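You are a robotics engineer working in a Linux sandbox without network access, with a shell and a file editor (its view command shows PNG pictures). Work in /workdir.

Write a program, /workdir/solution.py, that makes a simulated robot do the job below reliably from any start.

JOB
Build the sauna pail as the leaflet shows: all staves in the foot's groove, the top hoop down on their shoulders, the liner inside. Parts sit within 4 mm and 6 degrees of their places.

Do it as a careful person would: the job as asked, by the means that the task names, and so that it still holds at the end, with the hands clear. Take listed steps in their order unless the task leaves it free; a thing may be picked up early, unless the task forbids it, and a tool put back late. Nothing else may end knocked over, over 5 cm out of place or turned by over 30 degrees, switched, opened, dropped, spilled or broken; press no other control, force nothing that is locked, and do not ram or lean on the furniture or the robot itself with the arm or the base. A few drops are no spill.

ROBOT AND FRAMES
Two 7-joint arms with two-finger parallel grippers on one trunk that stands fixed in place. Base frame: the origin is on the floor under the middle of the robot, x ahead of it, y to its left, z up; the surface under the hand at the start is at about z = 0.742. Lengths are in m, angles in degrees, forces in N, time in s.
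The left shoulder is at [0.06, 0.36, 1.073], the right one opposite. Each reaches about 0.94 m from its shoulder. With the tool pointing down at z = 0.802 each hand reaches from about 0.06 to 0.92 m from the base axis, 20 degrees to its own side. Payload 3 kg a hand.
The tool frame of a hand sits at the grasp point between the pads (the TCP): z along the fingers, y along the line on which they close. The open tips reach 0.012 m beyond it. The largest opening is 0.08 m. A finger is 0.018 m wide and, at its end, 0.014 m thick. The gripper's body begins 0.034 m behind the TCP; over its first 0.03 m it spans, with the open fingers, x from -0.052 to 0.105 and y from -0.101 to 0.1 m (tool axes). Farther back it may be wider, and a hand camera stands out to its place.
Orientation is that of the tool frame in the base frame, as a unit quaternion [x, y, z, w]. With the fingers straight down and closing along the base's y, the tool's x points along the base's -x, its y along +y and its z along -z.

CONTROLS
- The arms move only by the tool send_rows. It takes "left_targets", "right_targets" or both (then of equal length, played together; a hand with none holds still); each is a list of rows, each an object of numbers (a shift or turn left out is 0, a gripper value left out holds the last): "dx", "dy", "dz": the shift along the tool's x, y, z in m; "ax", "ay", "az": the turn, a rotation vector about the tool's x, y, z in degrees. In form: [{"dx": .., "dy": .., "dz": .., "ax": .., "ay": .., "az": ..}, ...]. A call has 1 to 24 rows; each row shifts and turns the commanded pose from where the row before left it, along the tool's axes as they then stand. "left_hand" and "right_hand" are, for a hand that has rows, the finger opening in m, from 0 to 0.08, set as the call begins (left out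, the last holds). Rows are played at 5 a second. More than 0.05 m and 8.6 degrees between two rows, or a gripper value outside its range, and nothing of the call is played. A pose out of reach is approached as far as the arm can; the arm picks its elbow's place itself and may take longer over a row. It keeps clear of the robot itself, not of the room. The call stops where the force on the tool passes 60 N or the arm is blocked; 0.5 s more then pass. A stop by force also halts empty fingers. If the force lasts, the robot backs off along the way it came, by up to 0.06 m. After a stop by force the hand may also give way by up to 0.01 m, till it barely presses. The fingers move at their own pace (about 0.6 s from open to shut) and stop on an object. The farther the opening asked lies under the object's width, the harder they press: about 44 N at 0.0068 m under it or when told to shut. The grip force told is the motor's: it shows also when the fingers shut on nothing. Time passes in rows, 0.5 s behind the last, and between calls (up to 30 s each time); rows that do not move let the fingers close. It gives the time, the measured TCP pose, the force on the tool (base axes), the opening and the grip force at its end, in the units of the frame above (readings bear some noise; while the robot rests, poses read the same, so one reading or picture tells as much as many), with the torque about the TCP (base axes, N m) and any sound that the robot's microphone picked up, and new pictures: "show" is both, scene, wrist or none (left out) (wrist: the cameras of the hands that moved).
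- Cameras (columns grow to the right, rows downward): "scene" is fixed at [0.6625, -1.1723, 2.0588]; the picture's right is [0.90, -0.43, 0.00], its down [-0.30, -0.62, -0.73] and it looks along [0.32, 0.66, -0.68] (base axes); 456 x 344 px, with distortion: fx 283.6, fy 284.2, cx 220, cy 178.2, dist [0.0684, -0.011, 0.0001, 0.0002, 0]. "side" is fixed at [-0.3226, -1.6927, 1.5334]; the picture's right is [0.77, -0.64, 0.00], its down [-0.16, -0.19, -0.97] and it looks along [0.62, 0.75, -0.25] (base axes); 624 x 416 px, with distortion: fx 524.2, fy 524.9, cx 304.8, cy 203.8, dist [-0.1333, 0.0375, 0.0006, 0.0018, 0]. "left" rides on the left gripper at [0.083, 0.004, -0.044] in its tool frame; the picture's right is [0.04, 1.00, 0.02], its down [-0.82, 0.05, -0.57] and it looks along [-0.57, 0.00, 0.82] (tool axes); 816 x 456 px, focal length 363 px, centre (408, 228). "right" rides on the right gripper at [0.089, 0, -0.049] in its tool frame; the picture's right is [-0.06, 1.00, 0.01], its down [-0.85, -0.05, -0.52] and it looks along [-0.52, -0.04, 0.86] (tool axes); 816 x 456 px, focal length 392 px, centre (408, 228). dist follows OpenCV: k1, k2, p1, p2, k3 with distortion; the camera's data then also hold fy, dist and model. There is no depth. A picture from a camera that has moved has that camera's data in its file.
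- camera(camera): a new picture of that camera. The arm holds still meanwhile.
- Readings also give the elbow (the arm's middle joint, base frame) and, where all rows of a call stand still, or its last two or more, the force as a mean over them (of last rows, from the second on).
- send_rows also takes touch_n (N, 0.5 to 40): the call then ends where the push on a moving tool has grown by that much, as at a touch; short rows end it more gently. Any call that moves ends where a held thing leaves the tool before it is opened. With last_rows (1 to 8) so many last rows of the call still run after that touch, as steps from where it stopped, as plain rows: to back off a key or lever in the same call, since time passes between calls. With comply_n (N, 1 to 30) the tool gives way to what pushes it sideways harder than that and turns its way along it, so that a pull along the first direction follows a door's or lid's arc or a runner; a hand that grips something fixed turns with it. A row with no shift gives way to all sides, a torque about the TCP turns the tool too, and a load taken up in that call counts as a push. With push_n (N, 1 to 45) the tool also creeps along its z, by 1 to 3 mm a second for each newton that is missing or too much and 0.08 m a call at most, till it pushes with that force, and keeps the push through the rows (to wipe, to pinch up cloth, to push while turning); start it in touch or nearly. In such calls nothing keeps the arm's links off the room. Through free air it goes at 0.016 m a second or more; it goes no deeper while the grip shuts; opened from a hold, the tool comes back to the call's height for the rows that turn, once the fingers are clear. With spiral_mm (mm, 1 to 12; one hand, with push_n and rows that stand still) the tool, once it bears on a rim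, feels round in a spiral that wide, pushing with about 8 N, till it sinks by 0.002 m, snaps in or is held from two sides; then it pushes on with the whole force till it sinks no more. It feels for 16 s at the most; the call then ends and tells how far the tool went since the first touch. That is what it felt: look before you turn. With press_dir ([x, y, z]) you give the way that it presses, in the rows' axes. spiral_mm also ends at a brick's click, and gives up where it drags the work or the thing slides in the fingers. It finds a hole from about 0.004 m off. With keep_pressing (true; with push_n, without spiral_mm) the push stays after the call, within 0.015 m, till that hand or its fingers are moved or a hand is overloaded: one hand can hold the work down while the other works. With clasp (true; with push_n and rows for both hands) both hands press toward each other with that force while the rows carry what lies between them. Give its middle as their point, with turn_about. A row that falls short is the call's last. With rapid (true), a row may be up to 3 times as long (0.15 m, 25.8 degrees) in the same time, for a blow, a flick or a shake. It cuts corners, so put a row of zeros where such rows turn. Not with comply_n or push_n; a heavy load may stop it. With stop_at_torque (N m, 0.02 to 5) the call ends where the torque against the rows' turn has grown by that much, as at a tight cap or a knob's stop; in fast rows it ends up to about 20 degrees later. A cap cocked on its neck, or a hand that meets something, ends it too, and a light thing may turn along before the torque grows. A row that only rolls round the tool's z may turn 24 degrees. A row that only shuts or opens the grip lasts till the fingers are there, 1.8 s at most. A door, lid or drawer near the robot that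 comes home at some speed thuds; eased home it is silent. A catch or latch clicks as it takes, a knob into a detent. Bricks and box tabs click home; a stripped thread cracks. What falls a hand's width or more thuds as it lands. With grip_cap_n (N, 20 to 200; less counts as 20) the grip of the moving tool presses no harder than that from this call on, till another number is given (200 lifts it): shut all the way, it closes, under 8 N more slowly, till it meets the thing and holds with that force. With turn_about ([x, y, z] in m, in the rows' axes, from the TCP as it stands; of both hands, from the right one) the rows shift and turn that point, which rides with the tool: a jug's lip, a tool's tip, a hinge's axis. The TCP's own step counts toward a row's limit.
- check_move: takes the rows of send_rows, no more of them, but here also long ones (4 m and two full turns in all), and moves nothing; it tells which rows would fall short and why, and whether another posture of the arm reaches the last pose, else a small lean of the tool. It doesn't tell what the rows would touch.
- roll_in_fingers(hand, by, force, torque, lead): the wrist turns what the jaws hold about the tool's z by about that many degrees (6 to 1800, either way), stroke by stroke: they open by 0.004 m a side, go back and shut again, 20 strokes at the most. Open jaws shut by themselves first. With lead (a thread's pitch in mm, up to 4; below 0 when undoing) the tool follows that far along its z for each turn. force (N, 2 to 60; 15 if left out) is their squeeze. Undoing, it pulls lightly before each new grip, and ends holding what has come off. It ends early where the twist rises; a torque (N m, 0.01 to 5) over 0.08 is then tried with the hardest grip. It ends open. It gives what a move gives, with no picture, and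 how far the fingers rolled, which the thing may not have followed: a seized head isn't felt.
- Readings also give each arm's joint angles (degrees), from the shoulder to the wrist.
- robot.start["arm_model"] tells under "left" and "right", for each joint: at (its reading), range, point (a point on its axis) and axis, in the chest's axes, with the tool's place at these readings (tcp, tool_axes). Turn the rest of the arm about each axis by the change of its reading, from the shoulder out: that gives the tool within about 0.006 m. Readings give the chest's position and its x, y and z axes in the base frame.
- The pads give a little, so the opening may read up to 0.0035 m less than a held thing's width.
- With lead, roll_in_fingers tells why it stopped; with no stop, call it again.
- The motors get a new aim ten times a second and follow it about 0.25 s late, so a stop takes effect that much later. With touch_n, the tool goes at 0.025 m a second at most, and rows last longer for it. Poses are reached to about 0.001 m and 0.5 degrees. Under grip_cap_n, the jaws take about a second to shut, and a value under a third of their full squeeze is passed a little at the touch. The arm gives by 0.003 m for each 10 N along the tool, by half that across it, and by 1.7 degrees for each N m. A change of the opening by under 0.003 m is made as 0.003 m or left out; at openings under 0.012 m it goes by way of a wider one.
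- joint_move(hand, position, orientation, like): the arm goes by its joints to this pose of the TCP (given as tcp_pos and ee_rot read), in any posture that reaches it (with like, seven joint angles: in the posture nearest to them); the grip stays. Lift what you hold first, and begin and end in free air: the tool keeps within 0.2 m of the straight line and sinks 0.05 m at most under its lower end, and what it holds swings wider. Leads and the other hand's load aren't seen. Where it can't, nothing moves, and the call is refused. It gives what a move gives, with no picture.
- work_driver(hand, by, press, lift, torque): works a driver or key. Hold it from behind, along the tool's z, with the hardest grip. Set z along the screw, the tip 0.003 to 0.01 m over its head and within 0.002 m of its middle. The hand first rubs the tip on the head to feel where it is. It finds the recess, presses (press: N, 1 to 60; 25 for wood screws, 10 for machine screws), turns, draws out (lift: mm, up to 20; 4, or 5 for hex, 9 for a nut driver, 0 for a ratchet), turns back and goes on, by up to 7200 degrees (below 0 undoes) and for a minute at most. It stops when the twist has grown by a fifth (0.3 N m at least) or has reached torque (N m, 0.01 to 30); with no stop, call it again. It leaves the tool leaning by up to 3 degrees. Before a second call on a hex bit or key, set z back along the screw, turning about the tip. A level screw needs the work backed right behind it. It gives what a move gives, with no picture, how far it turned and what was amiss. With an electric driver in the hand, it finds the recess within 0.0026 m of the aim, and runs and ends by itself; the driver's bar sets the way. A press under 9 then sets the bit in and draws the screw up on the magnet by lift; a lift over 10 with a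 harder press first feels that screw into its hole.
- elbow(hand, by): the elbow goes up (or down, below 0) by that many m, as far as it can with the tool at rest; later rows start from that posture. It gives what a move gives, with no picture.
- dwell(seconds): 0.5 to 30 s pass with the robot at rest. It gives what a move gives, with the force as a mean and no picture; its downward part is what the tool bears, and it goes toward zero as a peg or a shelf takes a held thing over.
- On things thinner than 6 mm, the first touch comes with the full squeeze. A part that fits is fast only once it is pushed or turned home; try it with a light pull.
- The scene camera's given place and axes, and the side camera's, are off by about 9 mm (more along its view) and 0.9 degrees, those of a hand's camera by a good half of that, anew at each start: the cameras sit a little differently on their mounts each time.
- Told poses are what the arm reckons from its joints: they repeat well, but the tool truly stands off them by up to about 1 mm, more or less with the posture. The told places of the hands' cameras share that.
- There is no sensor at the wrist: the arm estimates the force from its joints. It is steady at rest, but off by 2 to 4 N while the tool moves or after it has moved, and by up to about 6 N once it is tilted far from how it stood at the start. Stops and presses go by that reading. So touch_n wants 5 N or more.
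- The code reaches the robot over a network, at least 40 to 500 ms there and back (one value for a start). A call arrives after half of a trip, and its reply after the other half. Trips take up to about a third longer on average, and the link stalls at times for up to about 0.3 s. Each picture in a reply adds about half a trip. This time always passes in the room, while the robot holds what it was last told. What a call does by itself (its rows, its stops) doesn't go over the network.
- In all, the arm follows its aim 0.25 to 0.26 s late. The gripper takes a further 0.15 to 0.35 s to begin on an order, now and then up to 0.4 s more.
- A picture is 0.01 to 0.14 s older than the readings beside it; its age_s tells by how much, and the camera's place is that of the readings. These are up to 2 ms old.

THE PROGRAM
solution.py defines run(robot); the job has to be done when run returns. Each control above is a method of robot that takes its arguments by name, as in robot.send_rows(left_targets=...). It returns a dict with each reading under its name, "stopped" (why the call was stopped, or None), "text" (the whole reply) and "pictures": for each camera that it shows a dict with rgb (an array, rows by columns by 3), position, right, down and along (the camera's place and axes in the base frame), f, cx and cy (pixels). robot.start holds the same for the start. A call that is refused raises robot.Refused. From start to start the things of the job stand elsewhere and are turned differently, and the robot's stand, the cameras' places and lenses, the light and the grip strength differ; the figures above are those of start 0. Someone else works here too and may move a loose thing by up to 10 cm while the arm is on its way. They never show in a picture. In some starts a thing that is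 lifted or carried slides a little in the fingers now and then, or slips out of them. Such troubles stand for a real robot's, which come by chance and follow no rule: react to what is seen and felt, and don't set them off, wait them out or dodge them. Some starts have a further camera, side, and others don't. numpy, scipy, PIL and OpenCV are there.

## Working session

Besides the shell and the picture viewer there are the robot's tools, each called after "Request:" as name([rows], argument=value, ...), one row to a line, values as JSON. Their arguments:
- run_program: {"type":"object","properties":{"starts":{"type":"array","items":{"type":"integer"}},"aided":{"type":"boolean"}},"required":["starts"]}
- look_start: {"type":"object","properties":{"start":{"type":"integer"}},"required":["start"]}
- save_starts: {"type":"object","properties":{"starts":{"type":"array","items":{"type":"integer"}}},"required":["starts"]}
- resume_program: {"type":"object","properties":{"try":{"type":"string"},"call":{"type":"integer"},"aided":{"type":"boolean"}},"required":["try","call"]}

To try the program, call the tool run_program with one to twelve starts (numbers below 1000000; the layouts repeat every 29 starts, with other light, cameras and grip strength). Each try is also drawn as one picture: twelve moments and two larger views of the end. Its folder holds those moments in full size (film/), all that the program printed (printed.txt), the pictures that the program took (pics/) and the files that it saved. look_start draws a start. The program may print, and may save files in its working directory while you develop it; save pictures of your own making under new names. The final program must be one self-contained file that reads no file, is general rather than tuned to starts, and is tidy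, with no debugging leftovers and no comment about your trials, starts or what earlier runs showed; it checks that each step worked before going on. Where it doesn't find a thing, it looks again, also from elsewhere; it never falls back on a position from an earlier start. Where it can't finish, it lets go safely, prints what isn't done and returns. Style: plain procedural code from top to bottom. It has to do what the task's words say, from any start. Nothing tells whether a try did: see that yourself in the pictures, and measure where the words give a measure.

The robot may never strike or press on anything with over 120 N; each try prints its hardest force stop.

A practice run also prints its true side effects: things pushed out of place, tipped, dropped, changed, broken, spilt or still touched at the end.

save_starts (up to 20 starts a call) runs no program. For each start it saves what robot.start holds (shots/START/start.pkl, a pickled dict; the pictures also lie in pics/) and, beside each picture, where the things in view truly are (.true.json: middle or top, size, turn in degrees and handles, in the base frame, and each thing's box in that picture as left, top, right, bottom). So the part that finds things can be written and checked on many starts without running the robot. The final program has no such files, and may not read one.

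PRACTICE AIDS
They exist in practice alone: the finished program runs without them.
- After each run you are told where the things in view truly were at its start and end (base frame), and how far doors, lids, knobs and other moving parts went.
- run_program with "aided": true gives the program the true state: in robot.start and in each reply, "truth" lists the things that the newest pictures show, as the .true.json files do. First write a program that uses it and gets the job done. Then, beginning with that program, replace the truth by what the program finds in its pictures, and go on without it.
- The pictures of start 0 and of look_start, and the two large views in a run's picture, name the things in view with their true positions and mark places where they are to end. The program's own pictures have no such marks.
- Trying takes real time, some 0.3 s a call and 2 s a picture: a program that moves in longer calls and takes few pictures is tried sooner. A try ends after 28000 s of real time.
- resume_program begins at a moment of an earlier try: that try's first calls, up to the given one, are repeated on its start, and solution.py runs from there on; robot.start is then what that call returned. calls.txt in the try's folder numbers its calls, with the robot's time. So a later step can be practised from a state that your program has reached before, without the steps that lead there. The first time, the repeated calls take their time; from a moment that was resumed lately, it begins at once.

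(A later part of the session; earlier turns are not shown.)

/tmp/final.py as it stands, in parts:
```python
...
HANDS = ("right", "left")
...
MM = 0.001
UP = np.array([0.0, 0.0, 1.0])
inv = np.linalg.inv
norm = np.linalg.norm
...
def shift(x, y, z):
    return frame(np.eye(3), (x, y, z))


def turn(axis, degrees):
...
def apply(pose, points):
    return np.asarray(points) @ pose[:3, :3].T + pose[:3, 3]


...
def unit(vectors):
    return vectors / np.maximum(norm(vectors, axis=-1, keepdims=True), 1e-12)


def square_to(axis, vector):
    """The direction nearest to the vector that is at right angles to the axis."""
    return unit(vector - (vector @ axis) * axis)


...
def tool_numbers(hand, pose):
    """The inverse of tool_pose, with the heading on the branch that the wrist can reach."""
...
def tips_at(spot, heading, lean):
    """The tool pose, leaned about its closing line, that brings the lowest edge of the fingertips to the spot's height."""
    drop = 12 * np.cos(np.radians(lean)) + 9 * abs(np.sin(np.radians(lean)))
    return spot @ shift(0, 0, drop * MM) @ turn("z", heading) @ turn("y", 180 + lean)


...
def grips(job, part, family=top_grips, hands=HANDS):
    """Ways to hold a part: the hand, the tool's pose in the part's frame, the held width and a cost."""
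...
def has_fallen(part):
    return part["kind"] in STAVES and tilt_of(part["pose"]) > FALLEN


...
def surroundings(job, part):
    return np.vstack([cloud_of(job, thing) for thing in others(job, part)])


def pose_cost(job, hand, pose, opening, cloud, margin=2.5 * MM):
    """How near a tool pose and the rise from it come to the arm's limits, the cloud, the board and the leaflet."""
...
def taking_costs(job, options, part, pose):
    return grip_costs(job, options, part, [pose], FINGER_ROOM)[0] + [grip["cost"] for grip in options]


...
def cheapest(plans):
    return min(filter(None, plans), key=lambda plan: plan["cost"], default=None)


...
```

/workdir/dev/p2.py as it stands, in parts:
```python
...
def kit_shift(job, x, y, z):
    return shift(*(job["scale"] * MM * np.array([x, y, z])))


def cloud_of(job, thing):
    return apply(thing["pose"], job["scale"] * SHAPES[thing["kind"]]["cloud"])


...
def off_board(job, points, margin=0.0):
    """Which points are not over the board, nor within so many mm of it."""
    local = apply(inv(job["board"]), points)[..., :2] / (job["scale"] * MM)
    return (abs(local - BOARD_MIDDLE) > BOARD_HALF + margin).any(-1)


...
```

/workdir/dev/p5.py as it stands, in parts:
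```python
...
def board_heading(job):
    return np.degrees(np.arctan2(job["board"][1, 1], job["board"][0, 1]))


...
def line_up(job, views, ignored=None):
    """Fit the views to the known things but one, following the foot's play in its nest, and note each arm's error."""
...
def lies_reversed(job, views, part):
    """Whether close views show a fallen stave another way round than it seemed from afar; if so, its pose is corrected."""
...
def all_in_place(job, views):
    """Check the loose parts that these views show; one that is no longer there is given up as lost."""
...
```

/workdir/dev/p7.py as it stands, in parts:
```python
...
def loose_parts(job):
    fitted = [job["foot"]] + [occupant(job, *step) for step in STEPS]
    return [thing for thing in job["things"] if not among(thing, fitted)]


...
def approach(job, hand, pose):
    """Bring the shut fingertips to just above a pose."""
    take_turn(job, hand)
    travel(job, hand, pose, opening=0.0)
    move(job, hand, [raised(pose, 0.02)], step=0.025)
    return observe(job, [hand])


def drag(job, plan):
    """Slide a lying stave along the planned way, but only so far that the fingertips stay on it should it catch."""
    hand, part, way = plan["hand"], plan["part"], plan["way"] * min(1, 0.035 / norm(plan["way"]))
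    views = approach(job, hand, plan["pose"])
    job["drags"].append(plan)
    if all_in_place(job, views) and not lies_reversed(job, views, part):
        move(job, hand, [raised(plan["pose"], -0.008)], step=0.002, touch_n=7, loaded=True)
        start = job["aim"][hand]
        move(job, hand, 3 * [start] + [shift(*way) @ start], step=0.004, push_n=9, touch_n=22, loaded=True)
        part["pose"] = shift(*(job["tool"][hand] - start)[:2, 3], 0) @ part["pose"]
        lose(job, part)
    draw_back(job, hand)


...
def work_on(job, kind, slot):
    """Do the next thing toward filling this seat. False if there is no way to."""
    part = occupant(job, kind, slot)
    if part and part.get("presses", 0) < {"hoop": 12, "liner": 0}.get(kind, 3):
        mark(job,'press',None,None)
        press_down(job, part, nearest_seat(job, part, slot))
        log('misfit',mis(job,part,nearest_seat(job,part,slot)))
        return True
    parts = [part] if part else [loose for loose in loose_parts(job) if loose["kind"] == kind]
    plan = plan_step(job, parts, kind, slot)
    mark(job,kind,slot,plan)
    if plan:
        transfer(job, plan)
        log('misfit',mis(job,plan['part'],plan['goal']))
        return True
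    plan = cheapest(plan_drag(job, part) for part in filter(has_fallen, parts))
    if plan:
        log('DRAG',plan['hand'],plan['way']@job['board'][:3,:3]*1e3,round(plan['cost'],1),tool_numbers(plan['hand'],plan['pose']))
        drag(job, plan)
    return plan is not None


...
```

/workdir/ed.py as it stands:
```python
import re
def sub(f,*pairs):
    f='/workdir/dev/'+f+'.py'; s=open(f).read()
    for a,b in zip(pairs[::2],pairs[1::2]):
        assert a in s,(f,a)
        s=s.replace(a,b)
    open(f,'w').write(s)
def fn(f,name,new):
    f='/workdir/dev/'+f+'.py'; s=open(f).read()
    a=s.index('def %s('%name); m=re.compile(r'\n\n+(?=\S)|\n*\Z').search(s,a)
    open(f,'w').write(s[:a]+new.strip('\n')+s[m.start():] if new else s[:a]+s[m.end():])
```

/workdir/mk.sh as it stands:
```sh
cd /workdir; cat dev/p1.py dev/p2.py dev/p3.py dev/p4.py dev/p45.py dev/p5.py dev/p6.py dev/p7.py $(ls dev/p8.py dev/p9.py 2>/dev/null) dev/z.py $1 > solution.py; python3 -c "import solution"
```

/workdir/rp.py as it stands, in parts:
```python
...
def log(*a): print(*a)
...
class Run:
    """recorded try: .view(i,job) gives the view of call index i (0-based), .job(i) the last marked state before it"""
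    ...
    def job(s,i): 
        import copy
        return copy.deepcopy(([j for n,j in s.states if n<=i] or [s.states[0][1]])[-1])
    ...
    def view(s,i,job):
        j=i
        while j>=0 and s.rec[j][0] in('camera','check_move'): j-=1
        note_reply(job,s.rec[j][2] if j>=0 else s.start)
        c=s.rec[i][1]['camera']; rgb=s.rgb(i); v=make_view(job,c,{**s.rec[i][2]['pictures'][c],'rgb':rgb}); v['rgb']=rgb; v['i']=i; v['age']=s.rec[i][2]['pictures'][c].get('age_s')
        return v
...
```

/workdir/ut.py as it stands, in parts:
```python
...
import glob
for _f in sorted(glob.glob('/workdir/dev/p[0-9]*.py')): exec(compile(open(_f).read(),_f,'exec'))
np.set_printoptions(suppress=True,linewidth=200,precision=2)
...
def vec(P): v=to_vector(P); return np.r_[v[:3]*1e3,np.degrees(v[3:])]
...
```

```bash
cd /workdir && cat > /tmp/e.py <<'EOF'
import sys; sys.path.insert(0,'/workdir')
from ed import *
fn('p6','plan_drag','''
def drag_cost(job, part, spot, direction):
    """A stave slides best lengthwise, unless its shoulder can catch on what it lies on or this was tried in vain."""
    along = direction @ part["pose"][:3, 2]
    catches = part["pose"][2, 1] > 0 and along > 0.3
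    in_vain = sum(norm(spot - tried["spot"]) < 0.015 and direction @ unit(tried["way"]) > 0.9 for tried in job["drags"])
    return 5 * np.sqrt(max(0, 1 - along ** 2)) + 4 * catches + 8 * in_vain if in_vain < 2 else np.inf


def plan_drag(job, part, height):
    """A way to slide a lying stave to where a hand fits around it, with the shut fingertips so many mm up its face; or None."""
    if abs(part["pose"][2, 1]) < 0.8:
        return None
    spot = (part["pose"] @ kit_shift(job, 0, 4.9 * np.sign(part["pose"][2, 1]), height))[:3, 3]
    cloud, options, plans = surroundings(job, part), grips(job, part, side_grips), []
    options = [grip for grip in options if grip["cost"] < 4]
    tools = [(hand, tips_at(shift(*spot), board_heading(job) + heading, lean), (lean / 15) ** 2)
             for hand, heading, lean in product(HANDS, range(0, 360, 30), (0, -15, 15, -30, 30))]
    tree, own = cKDTree(cloud), cloud_of(job, part) + 0.005 * UP
    for angle in (0, 15, 30, 60, 90, 120, 150, 165, 180, 195, 210, 240, 270, 300, 330, 345):
        direction, costs = apply(turn("z", angle), square_to(UP, part["pose"][:3, 2])), np.zeros(len(tools))
        ways = np.outer(np.arange(0, 0.25, 0.015), direction)
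        touching = [np.isfinite(tree.query(own + way, distance_upper_bound=3 * MM)[0]).sum() for way in ways]
        for way, count in zip(ways, touching):
            for index in np.flatnonzero(np.isfinite(costs)):
                hand, pose, cost = tools[index]
                costs[index] = max(costs[index], cost + pose_cost(job, hand, shift(*way) @ pose, 0.0, cloud))
            cost = costs.min() + drag_cost(job, part, spot, direction) + 15 * norm(way)
            if count > touching[0] + 3 or off_board(job, spot + way, -20) > off_board(job, spot, -20) or cost == np.inf:
                break
            cost += taking_costs(job, options, part, shift(*way) @ part["pose"]).min()
            if cost < np.inf and way.any():
                hand, pose, _ = tools[costs.argmin()]
                plans.append({"part": part, "hand": hand, "pose": pose, "spot": spot, "way": way, "cost": cost})
    return cheapest(plans)
''')
sub('p7','''    plan = cheapest(plan_drag(job, part) for part in filter(has_fallen, parts))
    if plan:
        log('DRAG',plan['hand'],plan['way']@job['board'][:3,:3]*1e3,round(plan['cost'],1),tool_numbers(plan['hand'],plan['pose']))
        drag(job, plan)
    return plan is not None
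''','''    for height in (50, 25, 75):
        plan = cheapest(plan_drag(job, part, height) for part in filter(has_fallen, parts))
        if plan:
            log('DRAG',height,plan['hand'],plan['way']@job['board'][:3,:3]*1e3,round(plan['cost'],1),tool_numbers(plan['hand'],plan['pose']))
            drag(job, plan)
            return True
    return False
''','''    views = approach(job, hand, plan["pose"])
    job["drags"].append(plan)
    if all_in_place(job, views) and not lies_reversed(job, views, part):
''','''    views = approach(job, hand, plan["pose"])
    if all_in_place(job, views) and not lies_reversed(job, views, part):
        job["drags"].append(plan)
''')
EOF
python3 /tmp/e.py; sh mk.sh; cat > t37.py <<'EOF'
from rp import *
import ut
ut.log=lambda *a: print('  ',*a) if a[0] in('REVERSED',) else None
for d,n,sets in (('021_start45',288,[(292,)]),('021_start45',323,[(326,)]),('021_start40',315,[(318,)]),('021_start40',332,[(335,)]),('020_start45',398,[(401,404)])):
    R=Run(d); job=R.job(n); job['drags']=[]; part=[t for t in loose_parts(job) if has_fallen(t)][0]
    for S in sets:
        S=[min(R.cams,key=lambda c:abs(c-i)) for i in S]
        V=line_up(job,[R.view(i,job) for i in S]); t=time.time(); print(d,S,lies_reversed(job,V,part),lies_reversed(job,V,part),round(time.time()-t))
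        if d=='021_start45':
          for h in (50,25,75):
            t=time.time(); p=plan_drag(job,part,h); print(h,p and (p['way']@job['board'][:3,:3]*1e3,p['cost']),round(time.time()-t))
R=Run('021_start29'); job=R.job(10000); part=[t for t in loose_parts(job) if has_fallen(t)][0]; print(vec(inv(job['board'])@part['pose']))
for h in (50,25,75):
    t=time.time(); p=plan_drag(job,part,h); print(h,p and (p['way']@job['board'][:3,:3]*1e3,p['cost']),round(time.time()-t))
EOF
timeout 550 python3 t37.py
```

```text
   REVERSED 0.68 0.83
021_start45 [292] True False 1
50 (array([ -51.03, -156.91,   -0.01]), 13.262887250953366) 14
25 (array([ -55.67, -171.17,   -0.01]), 13.210402387478798) 12
75 (array([  -7.11, -134.81,   -0.02]), 12.208510956301623) 18
   REVERSED 0.78 0.87
021_start45 [326] True False 1
50 (array([  0.61, -90.  ,  -0.02]), 11.643840394497026) 18
25 (array([   0.91, -135.  ,   -0.03]), 11.367551125172001) 20
75 (array([  0.61, -90.  ,  -0.02]), 8.684808142701822) 19
021_start40 [318] False False 1
021_start40 [335] False False 1
020_start45 [401, 404] False False 1
[-139.16   70.41   23.3     3.67 -130.43 -120.83]
50 None 0
25 None 0
75 None 0
```

```bash
cd /workdir && sh mk.sh && tail -5 solution.py
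```

```text
        for h in HANDS: snap(job,h)
        spy.camera(camera='scene')
    except Exception: log('CRASH',traceback.format_exc())
    pickle.dump((robot.start,REC,STATES),open('rec.pkl','wb'))
    open('log.txt','w').write('\n'.join(LINES)+'\n')
```

Request:
run_program(starts=[29,30,31,38,39,41,46,47], aided=false)

```text
start 29: the program ran to its end; ended at 2018 s after 904 calls; force stops 0; side effects: none; picture: runs/022_start29/film.png
truly, at the start (base frame, m): long handle stave middle [0.903, -0.147, 0.839], turned 79.0 degrees; pail stave middle [0.826, -0.418, 0.806], turned -104.0 degrees; pail stave middle [0.761, -0.418, 0.806], turned -113.0 degrees; pail stave middle [0.725, -0.397, 0.806], turned 79.0 degrees; pail stave middle [0.662, -0.385, 0.806], turned 79.0 degrees; pail stave middle [0.715, -0.111, 0.806], turned 79.0 degrees; pail stave middle [0.778, -0.123, 0.806], turned 79.0 degrees; pail stave middle [0.821, -0.123, 0.806], turned 82.0 degrees; copper top hoop middle [0.813, 0.069, 0.762], turned 86.0 degrees; black pail liner middle [0.651, -0.575, 0.804], turned -40.0 degrees; pail foot middle [0.801, -0.27, 0.768], turned -101.0 degrees; pail work board middle [0.783, -0.266, 0.756], turned -101.0 degrees
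truly, at the end (base frame, m): long handle stave middle [0.867, -0.281, 0.843], turned 79.0 degrees; pail stave middle [0.826, -0.418, 0.806], turned -104.0 degrees; pail stave middle [0.761, -0.418, 0.806], turned -113.0 degrees; pail stave middle [0.789, -0.335, 0.81], turned -11.0 degrees; pail stave middle [0.839, -0.324, 0.81], turned 34.0 degrees; pail stave middle [0.751, -0.118, 0.803], turned 79.0 degrees; pail stave middle [0.79, -0.123, 0.814], turned 79.0 degrees; pail stave middle [0.821, -0.123, 0.806], turned 82.0 degrees; copper top hoop middle [0.813, 0.069, 0.762], turned 86.0 degrees; black pail liner middle [0.651, -0.575, 0.804], turned -40.0 degrees; pail foot middle [0.801, -0.27, 0.768], turned -101.0 degrees; pail work board middle [0.783, -0.266, 0.756], turned -101.0 degrees

start 30: the program ran to its end; ended at 789 s after 452 calls; force stops 0; side effects: none; picture: runs/022_start30/film.png
truly, at the start (base frame, m): long handle stave middle [0.803, -0.124, 0.843], turned -81.0 degrees; pail stave middle [0.867, -0.113, 0.809], turned -81.0 degrees; pail stave middle [0.608, 0.152, 0.809], turned -79.0 degrees; pail stave middle [0.738, -0.134, 0.809], turned 99.0 degrees; pail stave middle [0.674, -0.144, 0.809], turned 99.0 degrees; pail stave middle [0.822, 0.17, 0.809], turned 99.0 degrees; pail stave middle [0.693, 0.149, 0.809], turned 99.0 degrees; pail stave middle [0.758, 0.16, 0.809], turned -81.0 degrees; copper top hoop middle [0.644, 0.32, 0.764], turned 29.0 degrees; black pail liner middle [0.824, -0.309, 0.808], turned -98.0 degrees
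truly, at the end (base frame, m): long handle stave middle [0.833, 0.026, 0.847], turned 99.0 degrees; pail stave middle [0.713, 0.056, 0.813], turned -126.0 degrees; pail stave middle [0.728, -0.04, 0.813], turned -36.0 degrees; pail stave middle [0.824, -0.025, 0.814], turned 54.0 degrees; pail stave middle [0.779, -0.052, 0.813], turned 9.0 degrees; pail stave middle [0.757, 0.083, 0.813], turned -170.0 degrees; pail stave middle [0.808, 0.071, 0.813], turned 144.0 degrees; pail stave middle [0.701, 0.005, 0.813], turned -81.0 degrees; copper top hoop middle [0.768, 0.015, 0.854], turned 99.0 degrees; black pail liner middle [0.767, 0.015, 0.835], turned 51.0 degrees
The pail is built.

start 31: the program ran to its end; ended at 853 s after 429 calls; force stops 0; side effects: none; picture: runs/022_start31/film.png
truly, at the start (base frame, m): long handle stave middle [0.754, 0.074, 0.832], turned 75.0 degrees; pail stave middle [0.809, -0.237, 0.798], turned -105.0 degrees; pail stave middle [0.718, -0.216, 0.798], turned -106.0 degrees; pail stave middle [0.685, -0.192, 0.798], turned 75.0 degrees; pail stave middle [0.881, 0.042, 0.798], turned 75.0 degrees; pail stave middle [0.674, 0.101, 0.798], turned 69.0 degrees; pail stave middle [0.6, -0.176, 0.798], turned -96.0 degrees; pail stave middle [0.797, 0.058, 0.798], turned -97.0 degrees; copper top hoop middle [0.847, 0.287, 0.752], turned -123.0 degrees; black pail liner middle [0.589, -0.33, 0.796], turned -88.0 degrees; pail foot middle [0.769, -0.078, 0.758], turned -105.0 degrees; pail work board middle [0.75, -0.073, 0.746], turned -105.0 degrees
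truly, at the end (base frame, m): long handle stave middle [0.836, -0.096, 0.836], turned 76.0 degrees; pail stave middle [0.711, -0.114, 0.802], turned -60.0 degrees; pail stave middle [0.703, -0.062, 0.802], turned -105.0 degrees; pail stave middle [0.828, -0.044, 0.802], turned 121.0 degrees; pail stave middle [0.735, -0.02, 0.802], turned -150.0 degrees; pail stave middle [0.804, -0.137, 0.802], turned 31.0 degrees; pail stave middle [0.753, -0.145, 0.802], turned -15.0 degrees; pail stave middle [0.787, -0.013, 0.802], turned 165.0 degrees; copper top hoop middle [0.771, -0.079, 0.842], turned -150.0 degrees; black pail liner middle [0.769, -0.079, 0.824], turned 87.0 degrees; folded blue t-shirt middle [0.515, -0.74, 0.763], turned -103.0 degrees; folded yellow t-shirt middle [0.526, -0.739, 0.741], turned -106.0 degrees; red t-shirt middle [0.763, -0.614, 0.763], its own corners (two of the hem, then the upper outer ends) [[0.685, -0.599, 0.733], [0.757, -0.609, 0.733], [0.786, -0.722, 0.732], [0.729, -0.526, 0.732]], the middle of its top edge [0.838, -0.657, 0.736], 21% lying open
The pail is built.

start 38: the program ran to its end; ended at 803 s after 498 calls; force stops 0; side effects: none; picture: runs/022_start38/film.png
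truly, at the start (base frame, m): long handle stave middle [0.751, -0.094, 0.836], turned -79.0 degrees; pail stave middle [0.855, -0.068, 0.803], turned 85.0 degrees; pail stave middle [0.816, -0.081, 0.803], turned -79.0 degrees; pail stave middle [0.805, 0.21, 0.803], turned 105.0 degrees; pail stave middle [0.689, -0.113, 0.803], turned -79.0 degrees; pail stave middle [0.632, 0.177, 0.803], turned -79.0 degrees; pail stave middle [0.696, 0.189, 0.803], turned 101.0 degrees; pail stave middle [0.761, 0.202, 0.803], turned -79.0 degrees; copper top hoop middle [0.74, 0.419, 0.757], turned 12.0 degrees; black pail liner middle [0.739, -0.253, 0.801], turned -178.0 degrees
truly, at the end (base frame, m): long handle stave middle [0.843, 0.072, 0.84], turned 101.0 degrees; pail stave middle [0.719, 0.097, 0.807], turned -124.0 degrees; pail stave middle [0.763, 0.125, 0.807], turned -169.0 degrees; pail stave middle [0.813, 0.115, 0.807], turned 146.0 degrees; pail stave middle [0.789, -0.009, 0.807], turned 11.0 degrees; pail stave middle [0.737, 0.002, 0.807], turned -34.0 degrees; pail stave middle [0.833, 0.02, 0.807], turned 56.0 degrees; pail stave middle [0.708, 0.045, 0.807], turned -79.0 degrees; copper top hoop middle [0.775, 0.059, 0.846], turned 11.0 degrees; black pail liner middle [0.776, 0.058, 0.829], turned -30.0 degrees
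The pail is built.

start 39: the program ran to its end; ended at 585 s after 365 calls; force stops 0; side effects: none; picture: runs/022_start39/film.png
truly, at the start (base frame, m): long handle stave middle [0.629, -0.467, 0.828], turned -103.0 degrees; pail stave middle [0.753, -0.503, 0.795], turned 81.0 degrees; pail stave middle [0.712, -0.491, 0.795], turned -104.0 degrees; pail stave middle [0.84, -0.233, 0.795], turned 76.0 degrees; pail stave middle [0.567, -0.447, 0.795], turned 67.0 degrees; pail stave middle [0.653, -0.187, 0.795], turned 76.0 degrees; pail stave middle [0.716, -0.202, 0.795], turned 76.0 degrees; pail stave middle [0.778, -0.217, 0.795], turned 76.0 degrees; copper top hoop middle [0.837, -0.006, 0.751], turned 6.0 degrees; black pail liner middle [0.668, -0.641, 0.793], turned -18.0 degrees
truly, at the end (base frame, m): long handle stave middle [0.797, -0.366, 0.832], turned 77.0 degrees; pail stave middle [0.747, -0.286, 0.799], turned 166.0 degrees; pail stave middle [0.789, -0.316, 0.799], turned 122.0 degrees; pail stave middle [0.697, -0.294, 0.799], turned -148.0 degrees; pail stave middle [0.768, -0.408, 0.799], turned 32.0 degrees; pail stave middle [0.717, -0.416, 0.799], turned -14.0 degrees; pail stave middle [0.667, -0.335, 0.799], turned -103.0 degrees; pail stave middle [0.675, -0.386, 0.799], turned -58.0 degrees; copper top hoop middle [0.732, -0.351, 0.839], turned -14.0 degrees; black pail liner middle [0.733, -0.352, 0.821], turned -113.0 degrees; folded blue t-shirt middle [0.49, -1.018, 0.761], turned -102.0 degrees; folded yellow t-shirt middle [0.501, -1.016, 0.74], turned -105.0 degrees; red t-shirt middle [0.736, -0.888, 0.762], its own corners (two of the hem, then the upper outer ends) [[0.658,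 -0.874, 0.732], [0.73, -0.882, 0.732], [0.76, -0.995, 0.731], [0.7, -0.8, 0.731]], the middle of its top edge [0.812, -0.929, 0.735], 21% lying open
The pail is built.

start 41: the program ran to its end; ended at 681 s after 419 calls; force stops 0; side effects: none; picture: runs/022_start41/film.png
truly, at the start (base frame, m): long handle stave middle [0.698, -0.076, 0.831], turned 89.0 degrees; pail stave middle [0.857, -0.348, 0.799], turned -99.0 degrees; pail stave middle [0.795, -0.352, 0.799], turned -85.0 degrees; pail stave middle [0.735, -0.334, 0.799], turned 92.0 degrees; pail stave middle [0.693, -0.318, 0.799], turned 85.0 degrees; pail stave middle [0.861, -0.07, 0.799], turned -105.0 degrees; pail stave middle [0.738, -0.089, 0.799], turned 106.0 degrees; pail stave middle [0.822, -0.079, 0.799], turned -92.0 degrees; copper top hoop middle [0.707, 0.122, 0.753], turned 49.0 degrees; black pail liner middle [0.885, -0.501, 0.797], turned -3.0 degrees
truly, at the end (base frame, m): long handle stave middle [0.869, -0.215, 0.834], turned 89.0 degrees; pail stave middle [0.852, -0.169, 0.803], turned 134.0 degrees; pail stave middle [0.805, -0.278, 0.803], turned -2.0 degrees; pail stave middle [0.85, -0.26, 0.803], turned 43.0 degrees; pail stave middle [0.742, -0.212, 0.803], turned -91.0 degrees; pail stave middle [0.762, -0.167, 0.803], turned -136.0 degrees; pail stave middle [0.759, -0.258, 0.803], turned -46.0 degrees; pail stave middle [0.808, -0.149, 0.803], turned 179.0 degrees; copper top hoop middle [0.806, -0.213, 0.841], turned 44.0 degrees; black pail liner middle [0.806, -0.214, 0.823], turned 87.0 degrees
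The pail is built.

start 46: the program ran to its end; ended at 1672 s after 904 calls; force stops 0; side effects: none; picture: runs/022_start46/film.png
truly, at the start (base frame, m): long handle stave middle [0.697, -0.255, 0.832], turned -81.0 degrees; pail stave middle [0.845, 0.058, 0.798], turned -81.0 degrees; pail stave middle [0.825, -0.234, 0.798], turned 100.0 degrees; pail stave middle [0.737, -0.24, 0.798], turned 86.0 degrees; pail stave middle [0.652, 0.027, 0.798], turned 99.0 degrees; pail stave middle [0.89, -0.224, 0.798], turned 99.0 degrees; pail stave middle [0.716, 0.038, 0.798], turned 99.0 degrees; pail stave middle [0.779, 0.057, 0.798], turned -81.0 degrees; copper top hoop middle [0.758, 0.27, 0.753], turned -158.0 degrees; black pail liner middle [0.88, -0.364, 0.796], turned -20.0 degrees
truly, at the end (base frame, m): long handle stave middle [0.855, -0.083, 0.836], turned 99.0 degrees; pail stave middle [0.737, -0.055, 0.802], turned -126.0 degrees; pail stave middle [0.83, -0.039, 0.803], turned 144.0 degrees; pail stave middle [0.802, -0.162, 0.802], turned 9.0 degrees; pail stave middle [0.751, -0.149, 0.802], turned -36.0 degrees; pail stave middle [0.78, -0.027, 0.802], turned -171.0 degrees; pail stave middle [0.846, -0.135, 0.802], turned 54.0 degrees; pail stave middle [0.724, -0.105, 0.802], turned -81.0 degrees; copper top hoop middle [0.791, -0.094, 0.843], turned 144.0 degrees; black pail liner middle [0.88, -0.364, 0.796], turned -20.0 degrees; pail foot middle [0.792, -0.095, 0.759], turned -81.0 degrees; pail work board middle [0.771, -0.098, 0.747], turned -81.0 degrees; pail leaflet middle [1.088, -0.168, 0.865], turned -75.0 degrees

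start 47: the program ran to its end; ended at 1034 s after 491 calls; force stops 0; side effects: none; picture: runs/022_start47/film.png
truly, at the start (base frame, m): long handle stave middle [0.767, -0.062, 0.829], turned 81.0 degrees; pail stave middle [0.809, -0.337, 0.796], turned 94.0 degrees; pail stave middle [0.698, -0.334, 0.796], turned -84.0 degrees; pail stave middle [0.659, -0.331, 0.796], turned 83.0 degrees; pail stave middle [0.574, -0.315, 0.796], turned 93.0 degrees; pail stave middle [0.619, -0.041, 0.796], turned 77.0 degrees; pail stave middle [0.81, -0.051, 0.796], turned 74.0 degrees; pail stave middle [0.704, -0.051, 0.796], turned 81.0 degrees; copper top hoop middle [0.832, 0.126, 0.751], turned 92.0 degrees; black pail liner middle [0.579, -0.484, 0.794], turned 79.0 degrees; pail foot middle [0.733, -0.2, 0.757], turned -99.0 degrees; pail work board middle [0.713, -0.196, 0.745], turned -99.0 degrees
truly, at the end (base frame, m): long handle stave middle [0.797, -0.209, 0.833], turned 81.0 degrees; pail stave middle [0.666, -0.189, 0.8], turned -99.0 degrees; pail stave middle [0.787, -0.159, 0.8], turned 126.0 degrees; pail stave middle [0.743, -0.133, 0.8], turned 171.0 degrees; pail stave middle [0.678, -0.239, 0.8], turned -54.0 degrees; pail stave middle [0.722, -0.266, 0.8], turned -9.0 degrees; pail stave middle [0.693, -0.145, 0.8], turned -144.0 degrees; pail stave middle [0.772, -0.254, 0.8], turned 36.0 degrees; copper top hoop middle [0.732, -0.199, 0.839], turned 82.0 degrees; black pail liner middle [0.731, -0.2, 0.821], turned -9.0 degrees; folded blue t-shirt middle [0.543, -0.883, 0.761], turned -98.0 degrees; folded yellow t-shirt middle [0.554, -0.881, 0.74], turned -100.0 degrees; red t-shirt middle [0.778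, -0.734, 0.762], its own corners (two of the hem, then the upper outer ends) [[0.699, -0.726, 0.732], [0.771, -0.729, 0.732], [0.811, -0.839, 0.731], [0.736, -0.649, 0.731]], the middle of its top edge [0.857, -0.769, 0.735], 21% lying open
The pail is built.
```

```bash
cd /workdir && cat lg.sh; grep -E "=====|FAILED|LOST|SEARCHED|PUT DOWN|SHORT|depth|REVERSED|DRAG" runs/022_start29/log.txt | sed -E 's/  +/ /g' | cut -c1-170 | head -90
```

```text
for d in "$@"; do echo "#### $d"; grep -v -E 'cand|views|TRUE|check|held 0\.[6-9]|stop .* touch|depth \(0, 0\) -?[01]\.|rest 0\.[6-9]|foot|pads|target .{1,3}0\.[7-9]|scale|== press|\] inspect|^chest' runs/$d/log.txt | sed -E 's/  +/ /g; s/\[ /[/g; s/(===== .* cost [0-9.]+ [a-z]* ?\[[^]]*\]).*/\1/' | awk '/misfit/{sub(/^\[[0-9]+\] misfit/," ->"); printf "%s",$0; next} {printf "\n%s",substr($0,1,190)} END{print ""}'; done
[38] ===== handle 0 right w 36 cost 5.3 [-140. 76. -180.] [ 0.9 -0.15 0.91 -10.85 -5.68 -29.48] [ 0.87 -0.28 0.92 -10.97 -5.76 -29.42]
[59] depth (0, 0) -0.7
[65] ===== stave 1 right w 7 cost 2.9 [-140. -115. -180.] [ 0.71 -0.12 0.85 79.05 14.72 -2.85] [ 0.83 -0.33 0.86 34. 8.34 -12.4 ]
[78] FAILED True
[78] PUT DOWN [-139.78 -114.63 0.28 -0.07 0.04 -179.97]
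[91] LOST stave [-135.1 -135.64 96.01 -8.14 -16.56 -178.97]
[91] ===== search
[100] SEARCHED [-135.1 -135.64] {'stave': 0, 'hoop': 0, 'liner': 0} [array([-131., -156., -9., 13., -3., -3.])]
[100] ===== stave 1 right w 7 cost 4.6 [-131. -156. -3.] [ 0.65 -0.1 0.84 70.78 -45.97 0.34] [ 0.84 -0.32 0.86 214.03 23.46 -34.77]
[106] LOST stave [-130.72 -155.84 -8.68 13.35 -2.66 -3.02]
[106] FAILED False
[108] ===== search
[118] SEARCHED [-130.72 -155.84] {'stave': 0, 'hoop': 0, 'liner': 0} [array([-131., -157., -4., 16., -3., -3.])]
[118] ===== stave 1 right w 7 cost 5.4 [-131. -157. -3.] [ 0.65 -0.09 0.84 69.33 -46.82 -1.83] [ 0.83 -0.33 0.86 214.01 23.45 -34.78]
[124] REVERSED 0.5 0.55
[124] FAILED False
[126] ===== stave 1 left w 7 cost 18.5 stop [-125. -191. 3.] [ 0.67 -0.11 0.76 -41.91 -47.62 152.24] [ 0.74 -0.03 0.85 -55.98 -6.67 -4.44]
[132] REVERSED 0.52 0.59
[132] FAILED False
[134] ===== stave 1 right w 7 cost 3.7 [ 140. -115. 180.] [ 0.66 -0.4 0.85 78.99 7.85 -1.57] [ 0.82 -0.33 0.86 34.02 4.43 -6.6 ]
[155] depth (0, 0) 0.1
[161] ===== stave 2 right w 7 cost 0.5 [140. -51. 180.] [ 0.72 -0.4 0.85 79.01 0. -0.02] [ 0.79 -0.33 0.85 -11.02 -0.04 0.03]
[182] depth (0, 0) -0.5
[188] ===== stave 3 right w 7 cost 1.0 [153. -11. -12.] [ 0.76 -0.42 0.85 66.75 0. -0.04] [ 0.75 -0.31 0.85 124. -0.04 0.03]
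[191] LOST stave [-130.54 -178.8 112.29 3.03 -178.08 -14.9 ]
[191] FAILED False
[191] ===== search
[200] SEARCHED [-130.54 -178.8 ] {'stave': 0, 'hoop': 0, 'liner': 0} [array([-140., -190., 92., 2., 169., 30.])]
[200] ===== stave 3 left w 7 cost 17.0 stop [-140. -190. 30.] [ 0.67 -0.12 0.75 -101.84 31.79 156.85] [ 0.73 -0.03 0.85 -55.98 -6.67 -4.44]
[203] LOST stave [-140.31 -190.28 91.53 2.23 169.4 29.83]
[203] FAILED False
[203] ===== search
[212] SEARCHED [-140.31 -190.28] {'stave': 0, 'hoop': 0, 'liner': 0} [array([-138., -194., 93., 3., 170., 30.])]
[212] ===== stave 3 left w 7 cost 16.3 stop [-138. -194. 30.] [ 0.67 -0.12 0.75 -95.46 23.53 157.94] [ 0.73 -0.03 0.85 -55.98 -6.67 -4.44]
[215] LOST stave [-138.09 -193.97 92.53 2.9 170.42 30.47]
[215] FAILED False
[215] ===== search
[224] SEARCHED [-138.09 -193.97] {'stave': 0, 'hoop': 0, 'liner': 0} [array([-135., -196., 95., 4., 172., 31.])]
[224] ===== stave 3 left w 7 cost 16.8 stop [-135. -196. 31.] [ 0.67 -0.12 0.76 -87.22 12.78 158.56] [ 0.73 -0.03 0.85 -55.98 -6.67 -4.44]
[227] LOST stave [-135.26 -195.67 94.92 3.72 171.79 31.38]
[227] FAILED False
[227] ===== search
[236] SEARCHED [-135.26 -195.67] {'stave': 0, 'hoop': 0, 'liner': 0} [array([-133., -197., 95., 4., 170., 32.])]
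[236] ===== stave 3 left w 7 cost 17.9 stop [-133. -197. 32.] [ 0.67 -0.12 0.76 -97.95 27.98 156.24] [ 0.73 -0.03 0.85 -55.98 -6.67 -4.44]
[239] LOST stave [-133.46 -196.55 95.01 4.28 169.75 31.75]
[239] FAILED False
[239] ===== search
[248] SEARCHED [-133.46 -196.55] {'stave': 0, 'hoop': 0, 'liner': 0} [array([-135., -196., 94., 4., 169., 32.])]
[248] ===== stave 3 left w 7 cost 18.8 stop [-135. -196. 32.] [ 0.67 -0.12 0.76 -99.12 29.6 155.76] [ 0.73 -0.03 0.85 -55.98 -6.67 -4.44]
[251] LOST stave [-134.82 -196.28 93.57 4.35 169.49 31.98]
[251] FAILED False
[251] ===== search
[260] SEARCHED [-134.82 -196.28] {'stave': 0, 'hoop': 0, 'liner': 0} [array([-133., -196., 94., 4., 170., 32.])]
[260] ===== stave 3 left w 7 cost 19.5 stop [-133. -196. 32.] [ 0.67 -0.12 0.76 -95.16 23.66 157.09] [ 0.73 -0.03 0.85 -55.98 -6.67 -4.44]
[263] LOST stave [-133. -195.95 93.69 3.7 170.3 31.65]
[263] FAILED False
[263] ===== search
[272] SEARCHED [-133. -195.95] {'stave': 0, 'hoop': 0, 'liner': 0} [array([-132., -197., 96., 4., 170., 32.])]
[272] ===== stave 3 left w 7 cost 19.8 stop [-132. -197. 32.] [ 0.67 -0.12 0.76 -95.22 23.94 156.87] [ 0.73 -0.03 0.85 -55.98 -6.67 -4.44]
[275] LOST stave [-131.96 -196.79 95.57 3.96 170.25 31.89]
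[275] FAILED False
[275] ===== search
[284] SEARCHED [-131.96 -196.79] {'stave': 0, 'hoop': 0, 'liner': 0} [array([-132., -198., 99., 5., 170., 32.])]
[284] ===== stave 3 left w 7 cost 19.0 stop [-132. -198. 32.] [ 0.67 -0.12 0.76 -98.67 29.34 155.74] [ 0.73 -0.03 0.85 -55.98 -6.67 -4.44]
[287] LOST stave [-131.63 -198.24 98.52 4.75 169.55 32.07]
[287] FAILED False
[287] ===== search
[296] SEARCHED [-131.63 -198.24] {'stave': 0, 'hoop': 0, 'liner': 0} [array([-132., -198., 98., 5., 169., 32.])]
[296] ===== stave 3 left w 7 cost 20.4 stop [-132. -198. 32.] [ 0.67 -0.12 0.76 -101.05 32.39 155.04] [ 0.73 -0.03 0.85 -55.98 -6.67 -4.44]
[299] LOST stave [-131.66 -198.46 98.13 4.58 169.09 32.15]
[299] FAILED False
[299] ===== search
[308] SEARCHED [-131.66 -198.46] {'stave': 0, 'hoop': 0, 'liner': 0} [array([-131., -198., 94., 7., 166., 33.])]
[308] ===== stave 3 left w 7 cost 21.3 stop [-131. -198. 33.] [ 0.67 -0.13 0.76 -113.86 51.09 149.03] [ 0.73 -0.03 0.85 -55.98 -6.67 -4.44]
[311] LOST stave [-131.35 -197.59 94.13 6.68 166.4 32.63]
[311] FAILED False
[311] ===== search
[320] SEARCHED [-131.35 -197.59] {'stave': 0, 'hoop': 0, 'liner': 0} [array([-128., -197., 93., 7., 167., 34.])]
[320] ===== stave 3 left w 7 cost 21.9 stop [-128. -197. 34.] [ 0.67 -0.13 0.76 -109.37 45.28 150.43] [ 0.73 -0.03 0.85 -55.98 -6.67 -4.44]
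[323] LOST stave [-128.02 -196.88 92.51 6.97 167.08 33.52]
[323] FAILED False
[323] ===== search
[332] SEARCHED [-128.02 -196.88] {'stave': 0, 'hoop': 0, 'liner': 0} [array([-127., -196., 91., 7., 167., 34.])]
[332] ===== stave 3 left w 7 cost 22.5 stop [-127. -196. 34.] [ 0.67 -0.13 0.76 -110.13 46.22 150.11] [ 0.73 -0.03 0.85 -55.98 -6.67 -4.44]
[335] LOST stave [-127.1 -196.38 91.43 6.93 166.92 33.52]
[335] FAILED False
[335] ===== search
[345] SEARCHED [-127.1 -196.38] {'stave': 0, 'hoop': 0, 'liner': 0} [array([-124., -196., 90., 4., 169., 34.])]
[345] ===== stave 3 left w 7 cost 23.2 stop [-124. -196. 34.] [ 0.67 -0.13 0.75 -98.81 28.16 154.37] [ 0.73 -0.03 0.85 -55.98 -6.67 -4.44]
[348] LOST stave [-124.23 -195.66 90.17 3.73 169.13 34.46]
```

```bash
cd /workdir && grep -E "=====|FAILED|LOST|SEARCHED|PUT DOWN|SHORT|REVERSED|DRAG|misfit" runs/022_start46/log.txt | sed -E 's/  +/ /g' | cut -c1-150 | head -90
```

```text
[38] ===== handle 0 right w 37 cost 3.6 [ 143. -117. -0.] [ 0.7 -0.25 0.91 8.95 -3.87 24.75] [ 0.86 -0.08 0.91 188.97 3.88 -24.66]
[67] misfit [ 0.5 -0.9 -0.7 0.5]
[67] ===== stave 1 right w 8 cost 1.9 [135. -76. 167.] [ 0.74 -0.25 0.85 85.59 24.95 -1.95] [ 0.84 -0.14 0.85 53.98 20.2 -14.67]
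[77] FAILED False
[83] LOST stave [131.54 -77.08 66.33 -2.84 -9.26 169.08]
[83] misfit [154. 61.9 63.5 34.9]
[83] ===== search
[92] SEARCHED [131.54 -77.08] {'stave': 0, 'hoop': 0, 'liner': 0} [array([ 129., -103., 22., 7., 124., 126.])]
[92] ===== stave 1 left w 8 cost 13.9 stop [ 129. -103. 126.] [ 0.81 -0.23 0.77 -85.43 -5.53 89.12] [ 0.66 -0.12 0.84 8.97 -0.02 0.03]
[109] LOST stave [ -86.74 -160.65 255.72 32.28 -37.83 -94.61]
[112] FAILED True
[112] PUT DOWN [ 128.57 -103.22 21.82 7. 124.11 125.84]
[130] misfit [153.8 -31.6 26.4 122.8]
[130] ===== search
[139] SEARCHED [ 126.83 -104.36] {'stave': 0, 'hoop': 0, 'liner': 0} [array([ 127., -104., 22., 6., 124., 125.])]
[139] ===== stave 1 left w 59 cost 15.1 stop [ 127. -104. 125.] [ 0.81 -0.23 0.76 -176.47 -5.37 89.04] [ 0.66 -0.11 0.84 -81.03 -0.02 0.03]
[156] LOST stave [ 143.25 12.89 0.02 -0.07 0.08 -179.27]
[156] LOST stave [ -87.98 -160.38 253.03 31.23 -36.71 -93.75]
[159] FAILED True
[159] PUT DOWN [ 126.81 -103.82 21.8 6.06 123.56 125.39]
[177] misfit [152.1 -31.6 26.3 123. ]
[177] ===== search
[186] SEARCHED [ 125.88 -105.75] {'stave': 1, 'hoop': 0, 'liner': 0} [array([ 126., -105., 22., 6., 124., 125.])]
[195] SEARCHED [143.25 12.89] {'stave': 0, 'hoop': 0, 'liner': 0} [array([ 126., -105., 22., 6., 124., 125.])]
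[195] ===== stave 1 left w 8 cost 15.7 stop [ 126. -105. 125.] [ 0.81 -0.23 0.77 -86.64 -5.6 89.18] [ 0.66 -0.12 0.84 8.97 -0.02 0.03]
[238] misfit [0.4 0.3 0.3 0.2]
[238] ===== stave 1 right w 8 cost 2.4 [-143. -53. 180.] [ 0.72 0.02 0.85 98.92 14.83 2.33] [ 0.84 -0.15 0.85 53.99 12.11 -8.79]
[266] misfit [ 1. -1. -0.8 0.3]
[266] ===== stave 2 right w 8 cost 0.0 [ 0. -129. -90.] [ 0.66 -0.12 0.84 9.07 -0.02 -0.1 ] [ 0.8 -0.16 0.85 189. -0.02 0.03]
[294] misfit [ 1. -1.1 -1. 0.5]
[294] ===== stave 3 right w 8 cost 0.5 [-143. -118. -180.] [ 0.65 0.03 0.84 99.16 0. -0.01] [ 0.75 -0.15 0.85 -35.99 -0.02 0.03]
[321] misfit [1.4 3.3 3.5 0.5]
[321] ===== press
[332] misfit [1.5 3.7 4. 0.5]
[332] ===== press
[343] misfit [1.4 4. 4.1 0.3]
[343] ===== press
[354] misfit [1.4 4. 4.2 0.4]
[354] ===== stave 3 right w 8 cost 0.0 [ 47. -49. 45.] [ 0.75 -0.15 0.85 143.76 -0.24 -0.29] [ 0.75 -0.15 0.85 143.94 -0.02 0.03]
[363] FAILED False
[369] misfit [0.5 3.6 4.7 2.1]
[369] ===== press
[380] misfit [1.7 3.7 3.8 0.3]
[380] ===== press
[391] misfit [2. 3.7 4. 0.6]
[391] ===== press
[402] misfit [2.6 3.6 3.9 0.7]
[402] ===== stave 3 right w 8 cost 0.5 [ 46. -50. 45.] [ 0.75 -0.15 0.85 -36.41 0.6 0.24] [ 0.75 -0.15 0.85 -36.07 -0.02 0.03]
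[429] misfit [1.3 3.2 3.4 0.3]
[429] ===== press
[440] misfit [1. 3.3 3.5 0.5]
[440] ===== press
[451] misfit [1.5 3.1 3.7 1.2]
[451] ===== press
[462] misfit [1.3 3.1 3.8 1.4]
[462] ===== stave 3 right w 8 cost 0.5 [ 48. -48. 44.] [ 0.75 -0.15 0.85 -36.78 -0.8 -0.98] [ 0.75 -0.15 0.85 -36.23 -0.02 0.03]
[489] misfit [1.2 3. 3.3 0.6]
[489] ===== press
[500] misfit [1.4 3.3 3.4 0.4]
[500] ===== press
[511] misfit [1.4 3.4 3.6 0.5]
[511] ===== press
[522] misfit [1.5 3.4 3.6 0.5]
[522] ===== stave 3 right w 8 cost 0.5 [ 47. -48. 45.] [ 0.75 -0.15 0.85 -36.24 -0.08 -0.42] [ 0.75 -0.15 0.85 -36.23 -0.02 0.03]
[549] misfit [0.5 3. 3.2 0.9]
[549] ===== press
[560] misfit [0.8 3.3 3.5 0.6]
[560] ===== press
[571] misfit [1. 3.3 3.6 0.6]
[571] ===== press
[582] misfit [1.3 3.1 3.6 0.9]
[582] ===== stave 4 left w 8 cost 0.9 [-153. 13. 0.] [ 0.78 0.06 0.84 -80.9 -14.8 -2.42] [ 0.73 -0.11 0.85 -81.23 -14.85 -2.25]
[610] misfit [0.3 0.2 0.4 0.3]
[610] ===== stave 7 right w 59 cost 9.0 stop [ 143. 12. -180.] [ 0.84 -0.23 0.84 189.09 1.61 -9.34] [ 0.65 -0.05 0.84 -81.04 14.8 2.37]
[639] misfit [0.6 0.3 0.3 0.1]
[639] ===== stave 7 left w 8 cost 2.4 [ -62. -128. -90.] [ 0.65 -0.06 0.85 8.9 3.87 -24.74] [ 0.83 -0.04 0.85 -36.11 -14.76 -20.16]
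[674] misfit [ 0.6 -1.4 -1.2 0.5]
[674] ===== stave 6 right w 59 cost 7.8 stop [143. 78. 180.] [ 0.89 -0.22 0.84 188.91 3.1 -19.74] [ 0.65 -0.05 0.84 98.97 -19.78 -3.09]
[703] misfit [0.4 0.6 0.7 0.2]
[703] ===== stave 6 right w 8 cost 0.7 [ -62. -128. 90.] [ 0.65 -0.05 0.84 8.94 -1.11 8. ] [ 0.78 -0.03 0.85 188.85 1.21 -7.87]
[731] misfit [0.4 2.2 2.3 0.3]
[731] ===== stave 5 left w 59 cost 8.1 stop [-143. 78. 0.] [ 0.84 0.06 0.84 8.98 3.14 -19.81] [ 0.65 -0.05 0.84 -81.03 -19.78 -3.09]
[759] misfit [1.6 1.1 1.1 0.3]
[759] ===== stave 5 right w 8 cost 0.7 [ -62. -127. -90.] [ 0.66 -0.05 0.85 9.05 0.97 -7.84] [ 0.74 -0.06 0.85 53.93 6.44 -4.68]
[788] misfit [0.3 2.2 2.3 0.3]
[788] ===== inspect
[797] ===== hoop None left w 2 cost 1.5 [-367. 25. 13.] [ 0.69 0.24 0.76 -68.44 0.04 0.07] [ 0.73 -0.05 0.85 -126.21 -0.02 0.03]
[824] misfit [ 3.2 13.8 16.8 2.4]
[824] ===== press
[836] misfit [ 2.5 11.2 15.1 2.8]
```

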